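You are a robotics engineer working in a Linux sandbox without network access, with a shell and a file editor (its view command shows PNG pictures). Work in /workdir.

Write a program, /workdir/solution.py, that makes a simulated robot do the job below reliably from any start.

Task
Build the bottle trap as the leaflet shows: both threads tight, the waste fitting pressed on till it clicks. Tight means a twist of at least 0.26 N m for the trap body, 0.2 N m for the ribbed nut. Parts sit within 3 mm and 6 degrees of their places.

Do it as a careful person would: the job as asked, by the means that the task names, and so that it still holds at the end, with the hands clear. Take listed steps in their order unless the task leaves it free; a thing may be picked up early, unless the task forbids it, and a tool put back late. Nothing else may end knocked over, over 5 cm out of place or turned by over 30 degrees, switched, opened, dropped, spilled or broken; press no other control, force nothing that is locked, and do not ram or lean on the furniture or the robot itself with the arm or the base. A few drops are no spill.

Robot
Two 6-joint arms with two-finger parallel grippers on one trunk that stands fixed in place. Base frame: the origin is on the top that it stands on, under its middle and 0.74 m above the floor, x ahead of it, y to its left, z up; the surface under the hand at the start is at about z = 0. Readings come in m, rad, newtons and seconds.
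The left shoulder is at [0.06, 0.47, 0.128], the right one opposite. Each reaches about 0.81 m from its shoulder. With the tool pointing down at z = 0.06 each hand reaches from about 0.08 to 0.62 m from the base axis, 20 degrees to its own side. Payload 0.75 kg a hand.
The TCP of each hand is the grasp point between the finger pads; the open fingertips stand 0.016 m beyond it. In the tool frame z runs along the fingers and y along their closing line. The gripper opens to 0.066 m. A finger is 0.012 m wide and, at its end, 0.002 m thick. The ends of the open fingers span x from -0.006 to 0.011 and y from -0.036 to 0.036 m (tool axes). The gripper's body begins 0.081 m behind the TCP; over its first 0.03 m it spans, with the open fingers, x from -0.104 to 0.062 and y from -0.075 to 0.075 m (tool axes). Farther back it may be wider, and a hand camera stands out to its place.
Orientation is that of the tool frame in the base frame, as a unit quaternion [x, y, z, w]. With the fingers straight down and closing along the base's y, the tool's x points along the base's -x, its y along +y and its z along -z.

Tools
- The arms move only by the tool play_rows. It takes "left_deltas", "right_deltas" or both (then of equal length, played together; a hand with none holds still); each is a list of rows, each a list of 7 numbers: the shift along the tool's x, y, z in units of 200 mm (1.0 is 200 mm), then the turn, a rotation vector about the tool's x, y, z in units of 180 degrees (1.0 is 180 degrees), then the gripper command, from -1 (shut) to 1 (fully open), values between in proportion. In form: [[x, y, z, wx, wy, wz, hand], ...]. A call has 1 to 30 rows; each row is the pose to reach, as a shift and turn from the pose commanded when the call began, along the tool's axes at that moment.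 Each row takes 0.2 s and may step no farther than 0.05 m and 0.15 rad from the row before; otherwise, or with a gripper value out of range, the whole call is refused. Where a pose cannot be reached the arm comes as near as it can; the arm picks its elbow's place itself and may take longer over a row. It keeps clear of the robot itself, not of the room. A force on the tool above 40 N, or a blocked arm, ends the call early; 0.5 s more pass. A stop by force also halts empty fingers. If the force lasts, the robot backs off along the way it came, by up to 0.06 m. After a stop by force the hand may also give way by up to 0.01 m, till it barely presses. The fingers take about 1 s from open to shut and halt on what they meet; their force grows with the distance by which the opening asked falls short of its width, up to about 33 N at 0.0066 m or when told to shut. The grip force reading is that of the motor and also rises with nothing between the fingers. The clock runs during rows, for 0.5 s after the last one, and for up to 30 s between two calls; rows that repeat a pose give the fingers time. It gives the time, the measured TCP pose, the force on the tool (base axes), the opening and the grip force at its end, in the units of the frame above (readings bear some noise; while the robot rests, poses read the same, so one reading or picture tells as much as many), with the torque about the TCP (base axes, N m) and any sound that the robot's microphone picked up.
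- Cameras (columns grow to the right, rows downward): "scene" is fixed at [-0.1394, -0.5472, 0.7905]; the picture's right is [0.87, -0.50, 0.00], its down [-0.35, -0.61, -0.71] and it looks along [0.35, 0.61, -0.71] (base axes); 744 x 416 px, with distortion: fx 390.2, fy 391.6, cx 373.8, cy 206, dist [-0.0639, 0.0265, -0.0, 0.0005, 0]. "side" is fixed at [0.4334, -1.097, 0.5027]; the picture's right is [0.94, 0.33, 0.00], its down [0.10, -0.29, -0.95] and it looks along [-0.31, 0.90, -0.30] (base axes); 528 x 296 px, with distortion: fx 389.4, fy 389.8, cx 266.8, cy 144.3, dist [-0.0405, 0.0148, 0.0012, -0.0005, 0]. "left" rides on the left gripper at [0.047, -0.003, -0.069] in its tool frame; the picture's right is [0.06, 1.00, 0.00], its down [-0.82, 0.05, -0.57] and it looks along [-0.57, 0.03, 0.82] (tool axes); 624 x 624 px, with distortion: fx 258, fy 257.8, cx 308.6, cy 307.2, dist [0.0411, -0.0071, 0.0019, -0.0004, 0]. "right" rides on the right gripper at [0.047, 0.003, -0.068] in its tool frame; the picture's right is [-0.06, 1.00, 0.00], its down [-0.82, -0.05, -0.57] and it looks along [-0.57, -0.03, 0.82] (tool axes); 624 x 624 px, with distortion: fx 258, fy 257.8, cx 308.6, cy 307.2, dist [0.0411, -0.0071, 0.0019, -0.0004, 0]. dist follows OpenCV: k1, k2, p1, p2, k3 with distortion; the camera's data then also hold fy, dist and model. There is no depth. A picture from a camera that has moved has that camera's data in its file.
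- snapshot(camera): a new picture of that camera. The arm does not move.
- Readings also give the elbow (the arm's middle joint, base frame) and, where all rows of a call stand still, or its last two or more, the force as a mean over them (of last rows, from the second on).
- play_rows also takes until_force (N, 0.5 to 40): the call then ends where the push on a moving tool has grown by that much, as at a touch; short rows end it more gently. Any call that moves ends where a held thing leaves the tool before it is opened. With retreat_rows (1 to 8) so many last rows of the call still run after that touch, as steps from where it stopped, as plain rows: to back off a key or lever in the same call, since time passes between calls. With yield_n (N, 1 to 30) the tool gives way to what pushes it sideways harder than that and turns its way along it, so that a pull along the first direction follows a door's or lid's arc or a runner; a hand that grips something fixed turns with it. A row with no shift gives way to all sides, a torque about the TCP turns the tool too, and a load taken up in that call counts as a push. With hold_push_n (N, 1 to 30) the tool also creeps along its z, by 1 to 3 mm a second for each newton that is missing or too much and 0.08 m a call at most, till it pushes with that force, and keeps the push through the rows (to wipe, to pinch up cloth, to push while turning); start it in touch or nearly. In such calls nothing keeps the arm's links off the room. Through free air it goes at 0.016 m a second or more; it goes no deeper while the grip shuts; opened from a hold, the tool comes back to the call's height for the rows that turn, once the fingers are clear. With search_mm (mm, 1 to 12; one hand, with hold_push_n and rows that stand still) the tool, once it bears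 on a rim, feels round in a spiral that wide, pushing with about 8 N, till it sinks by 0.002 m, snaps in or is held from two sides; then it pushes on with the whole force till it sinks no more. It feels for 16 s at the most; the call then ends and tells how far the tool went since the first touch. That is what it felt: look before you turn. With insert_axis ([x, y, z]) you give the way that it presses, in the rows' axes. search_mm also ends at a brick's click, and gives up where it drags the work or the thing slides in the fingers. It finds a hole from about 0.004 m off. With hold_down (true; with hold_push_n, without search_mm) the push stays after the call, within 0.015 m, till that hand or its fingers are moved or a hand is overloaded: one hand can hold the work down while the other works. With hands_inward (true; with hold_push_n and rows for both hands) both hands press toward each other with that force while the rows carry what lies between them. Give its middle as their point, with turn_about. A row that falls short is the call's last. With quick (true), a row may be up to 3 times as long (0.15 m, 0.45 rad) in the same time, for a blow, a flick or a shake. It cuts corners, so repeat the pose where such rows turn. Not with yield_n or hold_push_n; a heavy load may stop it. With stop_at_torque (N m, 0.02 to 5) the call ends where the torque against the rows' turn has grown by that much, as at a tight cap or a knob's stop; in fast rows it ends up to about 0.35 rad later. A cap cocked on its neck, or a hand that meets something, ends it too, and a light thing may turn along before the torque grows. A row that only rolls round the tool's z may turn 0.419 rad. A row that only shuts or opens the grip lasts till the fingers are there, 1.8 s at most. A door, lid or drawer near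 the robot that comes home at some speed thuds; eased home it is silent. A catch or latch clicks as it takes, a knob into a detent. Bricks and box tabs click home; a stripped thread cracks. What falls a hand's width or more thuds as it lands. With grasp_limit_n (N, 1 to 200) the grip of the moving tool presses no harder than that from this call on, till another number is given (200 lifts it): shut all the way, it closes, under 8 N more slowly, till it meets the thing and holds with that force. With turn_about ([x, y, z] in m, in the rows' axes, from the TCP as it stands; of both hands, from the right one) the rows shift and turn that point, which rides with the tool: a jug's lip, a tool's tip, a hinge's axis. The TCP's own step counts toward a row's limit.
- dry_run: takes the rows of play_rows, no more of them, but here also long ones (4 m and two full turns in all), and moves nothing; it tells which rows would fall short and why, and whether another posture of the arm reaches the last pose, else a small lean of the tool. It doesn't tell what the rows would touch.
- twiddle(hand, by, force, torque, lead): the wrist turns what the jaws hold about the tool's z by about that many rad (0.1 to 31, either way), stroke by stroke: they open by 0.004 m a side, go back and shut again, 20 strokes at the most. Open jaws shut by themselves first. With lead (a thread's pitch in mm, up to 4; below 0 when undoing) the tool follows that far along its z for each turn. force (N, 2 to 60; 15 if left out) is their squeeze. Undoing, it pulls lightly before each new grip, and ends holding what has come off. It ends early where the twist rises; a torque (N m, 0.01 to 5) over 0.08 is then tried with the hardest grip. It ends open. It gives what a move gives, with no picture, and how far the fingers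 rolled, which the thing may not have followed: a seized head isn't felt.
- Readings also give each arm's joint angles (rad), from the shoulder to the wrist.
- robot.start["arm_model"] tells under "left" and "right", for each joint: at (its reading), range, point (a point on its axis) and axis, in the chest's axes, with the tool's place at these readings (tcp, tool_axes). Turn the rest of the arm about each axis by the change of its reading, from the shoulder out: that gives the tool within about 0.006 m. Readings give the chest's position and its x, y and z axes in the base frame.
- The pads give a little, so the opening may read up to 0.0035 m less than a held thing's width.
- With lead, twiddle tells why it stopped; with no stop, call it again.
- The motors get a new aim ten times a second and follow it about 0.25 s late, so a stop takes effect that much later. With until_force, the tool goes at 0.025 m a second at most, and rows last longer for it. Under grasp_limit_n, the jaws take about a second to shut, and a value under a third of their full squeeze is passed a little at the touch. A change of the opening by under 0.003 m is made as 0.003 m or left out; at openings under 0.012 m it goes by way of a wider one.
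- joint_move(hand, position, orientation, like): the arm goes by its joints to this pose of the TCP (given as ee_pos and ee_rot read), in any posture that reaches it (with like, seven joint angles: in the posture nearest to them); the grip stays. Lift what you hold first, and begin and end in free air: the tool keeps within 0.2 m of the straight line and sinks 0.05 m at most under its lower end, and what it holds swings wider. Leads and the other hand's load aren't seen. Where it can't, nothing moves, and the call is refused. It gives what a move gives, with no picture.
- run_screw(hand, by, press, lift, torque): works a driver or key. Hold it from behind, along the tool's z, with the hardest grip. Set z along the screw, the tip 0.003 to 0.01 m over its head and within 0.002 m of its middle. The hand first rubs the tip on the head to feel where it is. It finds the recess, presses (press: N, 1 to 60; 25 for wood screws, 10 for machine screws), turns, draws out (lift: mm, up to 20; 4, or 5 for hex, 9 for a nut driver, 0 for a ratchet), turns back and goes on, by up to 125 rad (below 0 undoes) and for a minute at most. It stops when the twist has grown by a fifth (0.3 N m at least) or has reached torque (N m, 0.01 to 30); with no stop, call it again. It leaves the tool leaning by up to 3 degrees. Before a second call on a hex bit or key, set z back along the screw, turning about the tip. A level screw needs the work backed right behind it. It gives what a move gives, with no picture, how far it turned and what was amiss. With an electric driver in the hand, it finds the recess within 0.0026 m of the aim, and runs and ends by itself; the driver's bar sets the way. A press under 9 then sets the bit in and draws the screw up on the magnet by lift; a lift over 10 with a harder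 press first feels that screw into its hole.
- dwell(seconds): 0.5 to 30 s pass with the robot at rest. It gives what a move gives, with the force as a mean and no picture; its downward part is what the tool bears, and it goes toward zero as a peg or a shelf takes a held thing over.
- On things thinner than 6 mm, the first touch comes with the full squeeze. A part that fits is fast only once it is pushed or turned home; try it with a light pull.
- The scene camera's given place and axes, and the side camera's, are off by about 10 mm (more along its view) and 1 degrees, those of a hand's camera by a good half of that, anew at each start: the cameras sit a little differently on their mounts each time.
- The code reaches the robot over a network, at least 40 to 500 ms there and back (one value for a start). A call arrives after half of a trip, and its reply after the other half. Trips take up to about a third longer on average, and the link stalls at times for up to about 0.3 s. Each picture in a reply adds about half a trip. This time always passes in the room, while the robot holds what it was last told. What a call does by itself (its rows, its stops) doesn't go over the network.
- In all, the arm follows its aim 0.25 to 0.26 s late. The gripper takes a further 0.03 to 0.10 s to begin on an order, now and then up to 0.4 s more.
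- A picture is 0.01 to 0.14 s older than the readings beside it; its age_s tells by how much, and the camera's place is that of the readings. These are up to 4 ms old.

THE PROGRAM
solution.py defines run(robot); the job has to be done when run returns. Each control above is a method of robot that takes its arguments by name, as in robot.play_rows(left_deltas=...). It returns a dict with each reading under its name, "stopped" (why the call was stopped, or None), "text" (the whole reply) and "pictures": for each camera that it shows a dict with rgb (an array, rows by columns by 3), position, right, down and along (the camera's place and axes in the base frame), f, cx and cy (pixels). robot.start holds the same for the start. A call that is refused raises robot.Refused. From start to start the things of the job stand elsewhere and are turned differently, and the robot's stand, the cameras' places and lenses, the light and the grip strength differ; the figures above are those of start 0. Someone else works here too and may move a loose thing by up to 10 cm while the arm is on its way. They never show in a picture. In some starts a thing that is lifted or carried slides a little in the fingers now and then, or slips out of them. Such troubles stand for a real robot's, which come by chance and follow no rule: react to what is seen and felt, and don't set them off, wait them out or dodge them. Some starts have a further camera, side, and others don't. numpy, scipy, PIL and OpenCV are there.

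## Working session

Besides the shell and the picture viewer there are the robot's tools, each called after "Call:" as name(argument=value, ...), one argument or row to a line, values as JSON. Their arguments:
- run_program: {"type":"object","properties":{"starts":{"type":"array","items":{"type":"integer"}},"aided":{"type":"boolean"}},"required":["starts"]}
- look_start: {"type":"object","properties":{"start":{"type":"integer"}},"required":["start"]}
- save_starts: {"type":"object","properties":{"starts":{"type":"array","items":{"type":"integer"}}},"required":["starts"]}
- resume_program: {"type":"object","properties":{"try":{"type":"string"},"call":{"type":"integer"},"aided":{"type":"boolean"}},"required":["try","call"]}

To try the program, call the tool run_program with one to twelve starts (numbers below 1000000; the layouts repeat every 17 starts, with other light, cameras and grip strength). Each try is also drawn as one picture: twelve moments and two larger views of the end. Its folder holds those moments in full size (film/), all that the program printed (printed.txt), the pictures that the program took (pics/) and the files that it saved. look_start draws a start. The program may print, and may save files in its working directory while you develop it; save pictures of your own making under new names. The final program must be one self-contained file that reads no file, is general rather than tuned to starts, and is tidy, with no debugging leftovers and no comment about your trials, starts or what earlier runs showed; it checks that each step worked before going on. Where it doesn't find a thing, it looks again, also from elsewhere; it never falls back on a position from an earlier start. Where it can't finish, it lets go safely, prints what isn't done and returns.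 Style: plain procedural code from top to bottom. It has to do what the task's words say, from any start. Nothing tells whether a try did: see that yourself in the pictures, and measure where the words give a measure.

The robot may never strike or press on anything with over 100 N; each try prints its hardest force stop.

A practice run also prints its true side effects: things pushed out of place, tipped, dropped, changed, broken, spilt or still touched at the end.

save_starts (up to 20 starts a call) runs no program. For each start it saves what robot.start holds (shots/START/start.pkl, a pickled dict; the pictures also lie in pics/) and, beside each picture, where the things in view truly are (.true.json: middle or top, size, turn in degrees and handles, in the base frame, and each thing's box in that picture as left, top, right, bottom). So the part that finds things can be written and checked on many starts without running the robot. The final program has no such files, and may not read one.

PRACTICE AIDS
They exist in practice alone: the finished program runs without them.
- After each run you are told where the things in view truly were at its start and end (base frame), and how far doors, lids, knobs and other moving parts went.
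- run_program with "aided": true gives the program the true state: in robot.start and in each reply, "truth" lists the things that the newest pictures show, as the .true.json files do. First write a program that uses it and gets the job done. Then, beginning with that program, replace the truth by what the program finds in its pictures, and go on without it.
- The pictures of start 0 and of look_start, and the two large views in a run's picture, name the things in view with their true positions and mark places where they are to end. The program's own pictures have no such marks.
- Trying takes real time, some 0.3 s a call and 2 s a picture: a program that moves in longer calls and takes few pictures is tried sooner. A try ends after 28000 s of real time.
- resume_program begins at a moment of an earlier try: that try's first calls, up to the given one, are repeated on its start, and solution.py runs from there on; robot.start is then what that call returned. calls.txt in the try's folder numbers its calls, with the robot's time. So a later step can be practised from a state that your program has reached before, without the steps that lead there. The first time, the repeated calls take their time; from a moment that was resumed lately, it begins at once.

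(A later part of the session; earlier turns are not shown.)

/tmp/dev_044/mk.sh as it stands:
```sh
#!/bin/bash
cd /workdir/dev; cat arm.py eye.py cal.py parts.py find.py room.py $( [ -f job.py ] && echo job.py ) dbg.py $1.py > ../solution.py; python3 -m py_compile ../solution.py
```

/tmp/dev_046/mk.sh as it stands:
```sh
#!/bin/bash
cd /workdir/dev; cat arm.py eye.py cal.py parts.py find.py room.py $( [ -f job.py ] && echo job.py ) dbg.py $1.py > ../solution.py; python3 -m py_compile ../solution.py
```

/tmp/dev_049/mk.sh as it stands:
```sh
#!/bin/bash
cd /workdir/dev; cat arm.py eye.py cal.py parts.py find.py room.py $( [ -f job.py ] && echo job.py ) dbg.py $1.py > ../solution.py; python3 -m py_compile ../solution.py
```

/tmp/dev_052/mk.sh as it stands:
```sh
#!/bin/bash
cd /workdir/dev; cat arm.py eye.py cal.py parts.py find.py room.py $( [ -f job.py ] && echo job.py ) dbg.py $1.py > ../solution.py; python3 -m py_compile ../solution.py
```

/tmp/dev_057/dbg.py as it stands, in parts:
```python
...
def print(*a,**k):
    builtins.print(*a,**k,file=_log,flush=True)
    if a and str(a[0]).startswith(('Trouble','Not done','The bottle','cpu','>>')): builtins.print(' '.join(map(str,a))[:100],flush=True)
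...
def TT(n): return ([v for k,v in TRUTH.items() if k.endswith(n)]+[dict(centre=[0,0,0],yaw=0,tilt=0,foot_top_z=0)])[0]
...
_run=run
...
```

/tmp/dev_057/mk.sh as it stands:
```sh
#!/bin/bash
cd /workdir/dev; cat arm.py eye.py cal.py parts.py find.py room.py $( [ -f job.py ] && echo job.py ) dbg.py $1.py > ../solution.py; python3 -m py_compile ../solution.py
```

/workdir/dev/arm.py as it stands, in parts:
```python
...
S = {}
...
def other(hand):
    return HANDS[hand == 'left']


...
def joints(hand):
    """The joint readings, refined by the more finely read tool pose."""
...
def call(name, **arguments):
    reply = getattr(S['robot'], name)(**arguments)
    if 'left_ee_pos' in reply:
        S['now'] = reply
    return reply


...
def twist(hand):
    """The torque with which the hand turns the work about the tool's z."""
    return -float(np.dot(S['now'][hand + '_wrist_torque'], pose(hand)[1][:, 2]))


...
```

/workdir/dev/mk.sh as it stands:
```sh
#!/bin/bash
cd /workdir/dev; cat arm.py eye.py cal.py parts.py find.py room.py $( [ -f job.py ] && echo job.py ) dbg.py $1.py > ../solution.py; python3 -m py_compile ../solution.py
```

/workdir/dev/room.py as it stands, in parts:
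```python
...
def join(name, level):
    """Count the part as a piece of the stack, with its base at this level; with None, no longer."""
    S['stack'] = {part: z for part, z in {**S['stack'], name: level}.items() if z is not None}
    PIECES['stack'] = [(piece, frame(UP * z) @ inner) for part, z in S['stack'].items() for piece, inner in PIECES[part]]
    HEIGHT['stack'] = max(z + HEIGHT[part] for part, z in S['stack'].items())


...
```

```bash
cd /workdir/runs; python3 - <<'EOF'
import glob,re
for f in sorted(glob.glob('05[127]_start*/log.txt')+glob.glob('062*/log.txt')):
    L=open(f).read().split('\n'); ev=[]; b=None
    for i,l in enumerate(L):
        m=re.search(r'TRUTH (body|cup) \[(.*?)\] yaw (\S+) tilt (\d+) \[(.*?)\]',l)
        if 'CHECKPOINT 3' in l: break
        if m and m[1]=='body': b=(float(m[3]),m[5],i)
        if m and m[1]=='cup' and b and b[2]==i-1: ev.append((int((b[0]-float(m[3])+180)%360-180),b[1].split(',')[0]))
    tw=[x for l in L for x in re.findall(r'-?\d+\.\d\d:(-?\d\.\d\d)',l) if len(re.findall(r'\d:',l))>12 and l is [k for k in L if len(re.findall(r'\d\d:-?\d\.',k))>12][0]]
    if len(ev)>2: print(f[:13],ev,'tot',(ev[0][0]-ev[-1][0]+180)%360-180,' '.join(tw[-7:]))
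EOF
```

```text
051_start61/l [(114, '0.05'), (-47, '0.045'), (-6, '0.041'), (113, '0.113'), (113, '0.04')] tot 1 0.10 0.08 0.09 0.17 0.52 0.53 0.67
051_start62/l [(100, '0.052'), (-60, '0.045'), (-22, '0.042'), (98, '0.111'), (98, '0.04')] tot 2 0.08 0.03 0.10 0.06 0.11 0.16 0.61
051_start63/l [(96, '0.051'), (-66, '0.045'), (-34, '0.042'), (94, '0.111'), (94, '0.04')] tot 2 0.13 0.08 0.09 0.08 0.26 0.52 0.80
051_start64/l [(-27, '0.049'), (170, '0.044'), (-153, '0.042'), (-32, '0.111'), (-33, '0.04')] tot 6 0.09 0.54 0.44 0.38 0.29 0.15 0.68
051_start66/l [(-20, '0.051'), (-22, '0.046'), (-24, '0.046'), (-135, '0.045'), (-99, '0.042'), (-33, '0.112'), (-33, '0.04')] tot 13 0.05 0.08 0.11 0.09 0.08 0.51 0.70
051_start67/l [(-60, '0.052'), (137, '0.045'), (176, '0.042'), (-62, '0.11'), (-61, '0.04')] tot 1 0.07 0.06 0.08 0.09 0.05 0.04 0.60
051_start68/l [(-165, '0.052'), (32, '0.045'), (69, '0.041'), (-167, '0.109'), (-166, '0.04')] tot 1 0.08 0.09 0.12 0.07 0.06 0.52 0.69
051_start70/l [(-17, '0.05'), (177, '0.045'), (-147, '0.042'), (-19, '0.113'), (-19, '0.04')] tot 2 0.11 0.04 0.13 0.06 0.19 0.49 0.59
051_start71/l [(-155, '0.051'), (49, '0.044'), (86, '0.042'), (-156, '0.108'), (-156, '0.04')] tot 1 0.10 0.09 0.09 0.06 0.08 0.40 0.64
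051_start73/l [(20, '0.05'), (-145, '0.045'), (-106, '0.042'), (18, '0.111'), (18, '0.04')] tot 2 0.09 0.09 0.10 0.25 0.51 0.29 0.62
051_start76/l [(19, '0.05'), (-135, '0.044'), (-89, '0.042'), (15, '0.112'), (15, '0.04')] tot 4 0.09 0.11 0.12 0.22 0.38 0.48 0.60
052_start85/l [(-162, '0.051'), (32, '0.045'), (68, '0.041'), (-164, '0.111'), (-164, '0.04')] tot 2 0.03 0.11 0.09 0.10 0.03 0.09 0.67
052_start86/l [(-26, '0.051'), (174, '0.045'), (-151, '0.042'), (-29, '0.111'), (-28, '0.04')] tot 2 0.07 0.06 0.06 0.06 0.07 0.51 0.63
052_start87/l [(-9, '0.051'), (-173, '0.045'), (-10, '0.113'), (-11, '0.04')] tot 2 0.26 0.31 0.34 0.44 0.54 0.57 0.66
052_start88/l [(-98, '0.05'), (109, '0.045'), (150, '0.042'), (-100, '0.112'), (-100, '0.04')] tot 2 0.08 0.11 0.11 0.06 0.05 0.54 0.67
052_start89/l [(43, '0.051'), (-119, '0.044'), (-83, '0.042'), (42, '0.109'), (42, '0.04')] tot 1 0.07 0.07 0.08 0.05 0.11 0.08 0.68
052_start90/l [(-37, '0.05'), (160, '0.044'), (-152, '0.042'), (-38, '0.11'), (-37, '0.04')] tot 0 0.15 0.11 0.14 0.09 0.13 0.12 0.68
052_start91/l [(168, '0.051'), (1, '0.044'), (37, '0.041'), (162, '0.109'), (162, '0.04')] tot 6 0.07 0.11 0.12 0.28 0.41 0.53 0.71
052_start92/l [(-19, '0.051'), (-180, '0.045'), (-146, '0.042'), (-21, '0.113'), (-21, '0.04')] tot 2 0.51 0.39 0.16 0.36 0.41 0.56 0.67
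052_start93/l [(-77, '0.051'), (127, '0.045'), (174, '0.042'), (-79, '0.11'), (-78, '0.04')] tot 1 0.13 0.12 0.09 0.23 0.48 0.57 0.72
052_start94/l [(30, '0.05'), (-131, '0.045'), (-98, '0.042'), (28, '0.111'), (28, '0.04')] tot 2 0.11 0.09 0.06 0.07 0.18 0.47 0.59
052_start95/l [(116, '0.051'), (-46, '0.045'), (-9, '0.042'), (114, '0.11'), (114, '0.04')] tot 2 0.07 0.13 0.09 0.39 0.49 0.53 0.60
057_start100/ [(18, '0.051'), (-142, '0.045'), (-107, '0.042'), (16, '0.109'), (16, '0.04')] tot 2 0.13 0.08 0.07 0.06 0.29 0.56 0.70
057_start101/ [(-61, '0.05'), (135, '0.045'), (179, '0.042'), (-63, '0.108'), (-63, '0.04')] tot 2 0.14 0.09 0.11 0.09 0.32 0.53 0.71
057_start102/ [(-164, '0.05'), (31, '0.045'), (69, '0.041'), (-167, '0.111'), (-166, '0.04')] tot 2 0.06 0.13 0.10 0.04 0.11 0.15 0.72
057_start103/ [(-60, '0.051'), (142, '0.045'), (176, '0.042'), (-61, '0.109'), (-61, '0.04')] tot 1 0.08 0.06 0.08 0.06 0.09 0.10 0.73
057_start104/ [(21, '0.052'), (-144, '0.045'), (-107, '0.042'), (19, '0.111'), (19, '0.04')] tot 2 0.05 0.09 0.25 0.36 0.47 0.54 0.63
057_start105/ [(-162, '0.051'), (48, '0.045'), (85, '0.042'), (-163, '0.111'), (-162, '0.04')] tot 0 0.15 0.10 0.07 0.10 0.08 0.33 0.58
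057_start106/ [(43, '0.052'), (-121, '0.045'), (-83, '0.042'), (41, '0.111'), (41, '0.04')] tot 2 0.08 0.06 0.07 0.11 0.25 0.50 0.70
057_start107/ [(20, '0.051'), (-144, '0.045'), (-99, '0.042'), (19, '0.112'), (19, '0.04')] tot 1 0.14 0.08 0.09 0.11 0.10 0.52 0.72
057_start108/ [(56, '0.052'), (-109, '0.045'), (-74, '0.042'), (51, '0.111'), (51, '0.04')] tot 5 0.53 0.43 0.40 0.32 0.25 0.17 0.64
057_start97/l [(92, '0.05'), (-67, '0.044'), (-27, '0.041'), (87, '0.111'), (88, '0.04')] tot 4 0.07 0.12 0.11 0.27 0.32 0.52 0.61
057_start98/l [(-27, '0.051'), (172, '0.045'), (-150, '0.042'), (-28, '0.108'), (-28, '0.04')] tot 1 0.08 0.11 0.30 0.35 0.18 0.53 0.71
057_start99/l [(-60, '0.051'), (137, '0.044'), (-180, '0.042'), (-64, '0.107'), (-65, '0.04')] tot 5 0.07 0.10 0.07 0.09 0.28 0.42 0.60
062_start116/ [(45, '0.051'), (-118, '0.045'), (-77, '0.042'), (44, '0.109'), (44, '0.04')] tot 1 
062_start118/ [(-60, '0.05'), (137, '0.045'), (-179, '0.042'), (-62, '0.112'), (-61, '0.04')] tot 1 
062_start120/ [(-28, '0.051'), (172, '0.045'), (-152, '0.042'), (-30, '0.112'), (-30, '0.04')] tot 2 
```

```bash
cd /workdir/runs; for s in 120 118 116; do grep -E "TRUTH nut|^rest aim" 062_start$s/log.txt | cut -c1-150; grep -E "rest aim" 062_start$s/log.txt | cut -c1-150; done; cd ../dev; cat > e3.py <<'EOF'

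STEPS=[STEPS[k] for k in (0,1,2,3,4,6)]
PATIENCE=3
_tighten=tighten; _roll=roll
def row(hand,tag):
    call('snapshot',camera='scene'); o=other(hand)
    print(tag,'aim %.3f q5 %.3f twist %.2f'%(S['aim'][hand][5],joints(hand)[5],twist(hand)),'Fz',S['now'][hand+'_force'][2],'otherT',S['now'][o+'_wrist_torque'][2],'nut',TT('nut')['yaw'],'body',TT('body')['yaw'],'cup',TT('cup')['yaw'],'tube',TT('tube')['yaw'],TT('nut')['foot_top_z'])
def roll(hand,a):
    if a>0.11: row(hand,'pre ')
    _roll(hand,a)
    if 0<a<0.11 and 'nut' in S['stack']: row(hand,'do  ')
def tighten(hand,name,new_stroke):
    _tighten(hand,name,new_stroke)
    if name=='body': return
    row(hand,'rest')
    for k in range(26): roll(hand,-0.03); row(hand,'undo')
    raise SystemExit
def run(robot):
    try: _run(robot)
    except SystemExit: pass
EOF
./mk.sh e3; ls /workdir/pics | head -40; ls /tmp/*.png | head -60
```

```text
   TRUTH nut [0.165, 0.005, 0.171] yaw -157.0 tilt 0 [0.157, 0.184] 
rest aim -1.389 q5 -1.389 twist 0.01 Fz 0.6 otherT -0.17 nut -173.0 body -70.0 cup -40.0 tube -131.0 [0.106, 0.132]
rest aim -1.389 q5 -1.389 twist 0.01 Fz 0.6 otherT -0.17 nut -173.0 body -70.0 cup -40.0 tube -131.0 [0.106, 0.132]
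   TRUTH nut [0.16, 0.002, 0.17] yaw 117.0 tilt 1 [0.156, 0.183] 
rest aim -1.295 q5 -1.297 twist -0.01 Fz -0.2 otherT -0.13 nut 102.0 body -70.0 cup -8.0 tube 53.0 [0.106, 0.132]
rest aim -1.295 q5 -1.297 twist -0.01 Fz -0.2 otherT -0.13 nut 102.0 body -70.0 cup -8.0 tube 53.0 [0.106, 0.132]
   TRUTH nut [0.163, 0.006, 0.17] yaw 117.0 tilt 1 [0.156, 0.183] 
rest aim -1.487 q5 -1.487 twist -0.01 Fz -7.2 otherT -0.11 nut 102.0 body -71.0 cup -115.0 tube 95.0 [0.105, 0.132]
rest aim -1.487 q5 -1.487 twist -0.01 Fz -7.2 otherT -0.11 nut 102.0 body -71.0 cup -115.0 tube 95.0 [0.105, 0.132]
a.png
b.png
leaf.png
m0.png
m1.png
m2.png
/tmp/044_start23.png
/tmp/044_start27.png
/tmp/a.png
/tmp/g.png
/tmp/m1.png
```

Call:
run_program(
  starts=[120,118],
  aided=true,
)

```text
start 120: the program ran to its end; ended at 858 s after 608 calls; force stops 0; side effects: trap body is still touched; trap nut is still touched; picture: runs/064_start120/film.png
truly, at the start (base frame, m): sediment cup middle [0.13, 0.022, 0.024], turned -118.0 degrees; sealing ring middle [0.088, 0.196, 0.014], turned -75.0 degrees; dip tube middle [0.266, 0.191, 0.067], turned 166.0 degrees; rubber washer middle [0.072, -0.211, 0.015], turned -75.0 degrees; waste strainer middle [0.185, -0.273, 0.021], turned -108.0 degrees; trap body middle [0.173, 0.246, 0.043], turned -75.0 degrees; ribbed nut middle [0.103, -0.291, 0.017], turned -75.0 degrees; waste fitting middle [0.199, -0.183, 0.027], turned -75.0 degrees; trap leaflet middle [0.481, -0.027, 0.133], turned -92.0 degrees; trap parts tray middle [0.156, 0.213, 0.009], turned -75.0 degrees; waste parts tray middle [0.151, -0.237, 0.007], turned -75.0 degrees
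truly, at the end (base frame, m): sediment cup middle [0.165, 0.003, 0.024], turned -59.0 degrees; sealing ring middle [0.166, 0.003, 0.038], turned 6.0 degrees; dip tube middle [0.165, 0.003, 0.111], turned -132.0 degrees; rubber washer middle [0.072, -0.211, 0.015], turned -75.0 degrees; waste strainer middle [0.185, -0.273, 0.021], turned -108.0 degrees; trap body middle [0.166, -0.01, 0.079], turned -86.0 degrees; ribbed nut middle [0.165, 0.003, 0.119], turned -130.0 degrees; waste fitting middle [0.199, -0.183, 0.027], turned -75.0 degrees; trap parts tray middle [0.156, 0.213, 0.009], turned -75.0 degrees; waste parts tray middle [0.151, -0.237, 0.007], turned -75.0 degrees; trap leaflet middle [0.481, -0.027, 0.133], turned -92.0 degrees

start 118: the program ran to its end; ended at 911 s after 656 calls; force stops 0; side effects: trap body is still touched; trap nut is still touched; picture: runs/064_start118/film.png
truly, at the start (base frame, m): sediment cup middle [0.128, 0.032, 0.024], turned -86.0 degrees; sealing ring middle [0.033, 0.25, 0.014], turned -96.0 degrees; dip tube middle [0.211, 0.203, 0.067], turned -21.0 degrees; rubber washer middle [0.04, -0.177, 0.015], turned -88.0 degrees; waste strainer middle [0.167, -0.263, 0.021], turned -88.0 degrees; trap body middle [0.131, 0.267, 0.043], turned -96.0 degrees; ribbed nut middle [0.018, -0.296, 0.017], turned -131.0 degrees; waste fitting middle [0.22, -0.148, 0.027], turned 151.0 degrees; waste parts tray middle [0.111, -0.22, 0.007], turned -88.0 degrees; trap leaflet middle [0.441, 0.082, 0.133], turned -81.0 degrees; trap parts tray middle [0.103, 0.243, 0.009], turned -96.0 degrees
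truly, at the end (base frame, m): sediment cup middle [0.162, 0.0, 0.024], turned -13.0 degrees; sealing ring middle [0.163, 0.0, 0.038], turned -117.0 degrees; dip tube middle [0.162, 0.0, 0.111], turned 52.0 degrees; rubber washer middle [0.04, -0.177, 0.015], turned -88.0 degrees; waste strainer middle [0.168, -0.263, 0.021], turned -88.0 degrees; trap body middle [0.167, -0.012, 0.079], turned -71.0 degrees; ribbed nut middle [0.162, 0.0, 0.119], turned 145.0 degrees; waste fitting middle [0.22, -0.148, 0.027], turned 151.0 degrees; waste parts tray middle [0.111, -0.22, 0.007], turned -88.0 degrees; trap parts tray middle [0.103, 0.243, 0.009], turned -96.0 degrees; trap leaflet middle [0.441, 0.082, 0.133], turned -81.0 degrees
Trouble: the left arm was stopped: stopped in row 5 (left hand): the held thing left the tool; the c
```

```bash
cd /workdir; ls dev; ls runs | tail -20; grep -E "do   aim|rest aim|undo aim" runs/064_start120/log.txt | sed -E 's/^[-0-9.: ]*//' | tail -46
```

```text
arm.py
base.py
cal.py
cal1.py
cal_0.pkl
cal_12.pkl
cal_13.pkl
cal_19.pkl
cal_3.pkl
cal_5.pkl
cal_6.pkl
closeups.pkl
dbg.py
e0.py
e1.py
e2.py
e3.py
e4.py
e5.py
e6.py
e7.py
e8.py
eye.py
f1.py
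f2.py
f3.py
f4.py
f5.py
f6.py
find.py
job.py
kin0.py
kin1.py
known_12.pkl
lib0.py
lib1.py
mean_12_left.npy
mean_12_right.npy
mean_1_left.npy
mean_1_right.npy
mk.sh
mont.py
off.py
old
p1.py
p2.py
parts.py
plot.py
r1.py
r2.py
r3.py
r4.py
r5.py
raw.pkl
room.py
sec.pkl
sfm.py
show.py
sub.py
t1.py
t2.py
t3.py
t4.py
t5.py
t6.py
059_start110
059_start111
059_start112
059_start113
059_start114
059_start115
059_start116
059_start117
059_start118
059_start119
059_start120
060_start110
061_start110
062_start116
062_start118
062_start120
063_start118
063_start120
064_start118
064_start120
do   aim -2.547 q5 -2.555 twist 0.17 Fz 10.9 otherT -0.05 nut -110.0 body -87.0 cup -59.0 tube -132.0 [0.106, 0.132]
do   aim -2.447 q5 -2.454 twist 0.09 Fz 11.4 otherT -0.07 nut -116.0 body -87.0 cup -59.0 tube -132.0 [0.106, 0.132]
do   aim -2.347 q5 -2.352 twist 0.14 Fz 12.1 otherT -0.08 nut -122.0 body -87.0 cup -59.0 tube -132.0 [0.106, 0.132]
do   aim -2.247 q5 -2.253 twist 0.11 Fz 9.7 otherT -0.02 nut -128.0 body -87.0 cup -59.0 tube -132.0 [0.106, 0.132]
do   aim -2.147 q5 -2.154 twist 0.07 Fz 9.2 otherT -0.09 nut -133.0 body -87.0 cup -59.0 tube -132.0 [0.106, 0.132]
do   aim -2.047 q5 -2.056 twist 0.12 Fz 7.9 otherT -0.02 nut -139.0 body -86.0 cup -59.0 tube -132.0 [0.106, 0.132]
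do   aim -1.947 q5 -1.956 twist 0.10 Fz 10.4 otherT -0.08 nut -145.0 body -86.0 cup -59.0 tube -132.0 [0.106, 0.132]
do   aim -1.847 q5 -1.861 twist 0.23 Fz 12.0 otherT -0.1 nut -150.0 body -86.0 cup -59.0 tube -132.0 [0.106, 0.132]
do   aim -1.807 q5 -1.820 twist 0.23 Fz 9.1 otherT -0.13 nut -153.0 body -86.0 cup -59.0 tube -132.0 [0.106, 0.132]
do   aim -1.767 q5 -1.789 twist 0.26 Fz 10.4 otherT -0.14 nut -154.0 body -86.0 cup -59.0 tube -132.0 [0.106, 0.132]
do   aim -1.727 q5 -1.747 twist 0.24 Fz 6.3 otherT -0.19 nut -157.0 body -87.0 cup -59.0 tube -132.0 [0.106, 0.132]
do   aim -1.687 q5 -1.710 twist 0.38 Fz 12.0 otherT -0.2 nut -159.0 body -87.0 cup -59.0 tube -132.0 [0.106, 0.132]
do   aim -1.647 q5 -1.672 twist 0.31 Fz 4.2 otherT -0.21 nut -161.0 body -87.0 cup -59.0 tube -132.0 [0.106, 0.132]
do   aim -1.607 q5 -1.628 twist 0.36 Fz 11.0 otherT -0.22 nut -164.0 body -87.0 cup -59.0 tube -132.0 [0.106, 0.132]
do   aim -1.567 q5 -1.597 twist 0.40 Fz 5.4 otherT -0.27 nut -165.0 body -87.0 cup -59.0 tube -132.0 [0.106, 0.132]
do   aim -1.527 q5 -1.557 twist 0.41 Fz 8.1 otherT -0.31 nut -168.0 body -87.0 cup -59.0 tube -132.0 [0.106, 0.132]
do   aim -1.487 q5 -1.517 twist 0.39 Fz 6.1 otherT -0.28 nut -170.0 body -87.0 cup -59.0 tube -132.0 [0.105, 0.132]
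do   aim -1.447 q5 -1.478 twist 0.39 Fz 7.2 otherT -0.29 nut -172.0 body -87.0 cup -59.0 tube -132.0 [0.105, 0.132]
do   aim -1.407 q5 -1.450 twist 0.65 Fz 6.2 otherT -0.51 nut -174.0 body -87.0 cup -59.0 tube -132.0 [0.105, 0.132]
rest aim -1.450 q5 -1.449 twist 0.08 Fz 0.9 otherT -0.15 nut -174.0 body -87.0 cup -59.0 tube -132.0 [0.105, 0.132]
undo aim -1.480 q5 -1.452 twist -0.35 Fz 0.2 otherT 0.2 nut -173.0 body -87.0 cup -59.0 tube -132.0 [0.106, 0.132]
undo aim -1.510 q5 -1.480 twist -0.44 Fz -0.2 otherT 0.25 nut -172.0 body -87.0 cup -59.0 tube -132.0 [0.106, 0.132]
undo aim -1.540 q5 -1.511 twist -0.40 Fz -0.9 otherT 0.26 nut -170.0 body -87.0 cup -59.0 tube -132.0 [0.106, 0.132]
undo aim -1.570 q5 -1.539 twist -0.45 Fz -3.6 otherT 0.27 nut -168.0 body -87.0 cup -59.0 tube -132.0 [0.106, 0.132]
undo aim -1.600 q5 -1.576 twist -0.43 Fz 0.0 otherT 0.25 nut -166.0 body -87.0 cup -59.0 tube -132.0 [0.106, 0.132]
undo aim -1.630 q5 -1.602 twist -0.38 Fz 0.0 otherT 0.27 nut -165.0 body -87.0 cup -59.0 tube -132.0 [0.106, 0.132]
undo aim -1.660 q5 -1.637 twist -0.36 Fz 0.6 otherT 0.24 nut -163.0 body -87.0 cup -59.0 tube -132.0 [0.106, 0.132]
undo aim -1.690 q5 -1.665 twist -0.37 Fz -0.4 otherT 0.25 nut -161.0 body -87.0 cup -59.0 tube -132.0 [0.106, 0.132]
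undo aim -1.720 q5 -1.696 twist -0.33 Fz -0.6 otherT 0.25 nut -159.0 body -87.0 cup -59.0 tube -132.0 [0.106, 0.132]
undo aim -1.750 q5 -1.728 twist -0.26 Fz -0.3 otherT 0.18 nut -158.0 body -87.0 cup -59.0 tube -132.0 [0.106, 0.132]
undo aim -1.780 q5 -1.766 twist -0.23 Fz 0.1 otherT 0.21 nut -155.0 body -87.0 cup -59.0 tube -132.0 [0.106, 0.132]
undo aim -1.810 q5 -1.796 twist -0.24 Fz 0.6 otherT 0.2 nut -154.0 body -87.0 cup -59.0 tube -132.0 [0.106, 0.132]
undo aim -1.840 q5 -1.826 twist -0.25 Fz -0.1 otherT 0.17 nut -152.0 body -87.0 cup -59.0 tube -132.0 [0.106, 0.132]
undo aim -1.870 q5 -1.855 twist -0.21 Fz 0.2 otherT 0.18 nut -150.0 body -87.0 cup -59.0 tube -132.0 [0.106, 0.132]
undo aim -1.900 q5 -1.890 twist -0.14 Fz -0.7 otherT 0.1 nut -148.0 body -87.0 cup -59.0 tube -132.0 [0.106, 0.132]
undo aim -1.930 q5 -1.918 twist -0.12 Fz 0.0 otherT 0.11 nut -147.0 body -87.0 cup -59.0 tube -132.0 [0.106, 0.132]
undo aim -1.960 q5 -1.951 twist -0.13 Fz -0.4 otherT 0.11 nut -145.0 body -87.0 cup -59.0 tube -132.0 [0.106, 0.132]
undo aim -1.990 q5 -1.982 twist -0.06 Fz 5.6 otherT 0.09 nut -143.0 body -87.0 cup -59.0 tube -132.0 [0.106, 0.132]
undo aim -2.020 q5 -2.009 twist -0.09 Fz 0.3 otherT 0.07 nut -142.0 body -87.0 cup -59.0 tube -132.0 [0.106, 0.132]
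undo aim -2.050 q5 -2.039 twist -0.10 Fz 0.0 otherT 0.14 nut -140.0 body -87.0 cup -59.0 tube -132.0 [0.106, 0.132]
undo aim -2.080 q5 -2.077 twist -0.06 Fz 9.1 otherT 0.04 nut -138.0 body -87.0 cup -59.0 tube -132.0 [0.106, 0.132]
undo aim -2.110 q5 -2.105 twist -0.10 Fz -1.8 otherT 0.07 nut -136.0 body -87.0 cup -59.0 tube -132.0 [0.106, 0.132]
undo aim -2.140 q5 -2.135 twist -0.09 Fz -0.3 otherT 0.01 nut -134.0 body -87.0 cup -59.0 tube -132.0 [0.106, 0.132]
undo aim -2.170 q5 -2.161 twist -0.09 Fz 0.2 otherT 0.1 nut -133.0 body -87.0 cup -59.0 tube -132.0 [0.106, 0.132]
undo aim -2.200 q5 -2.187 twist -0.11 Fz 0.6 otherT 0.06 nut -131.0 body -87.0 cup -59.0 tube -132.0 [0.106, 0.132]
undo aim -2.230 q5 -2.220 twist -0.06 Fz 0.5 otherT 0.05 nut -130.0 body -86.0 cup -59.0 tube -132.0 [0.106, 0.132]
```

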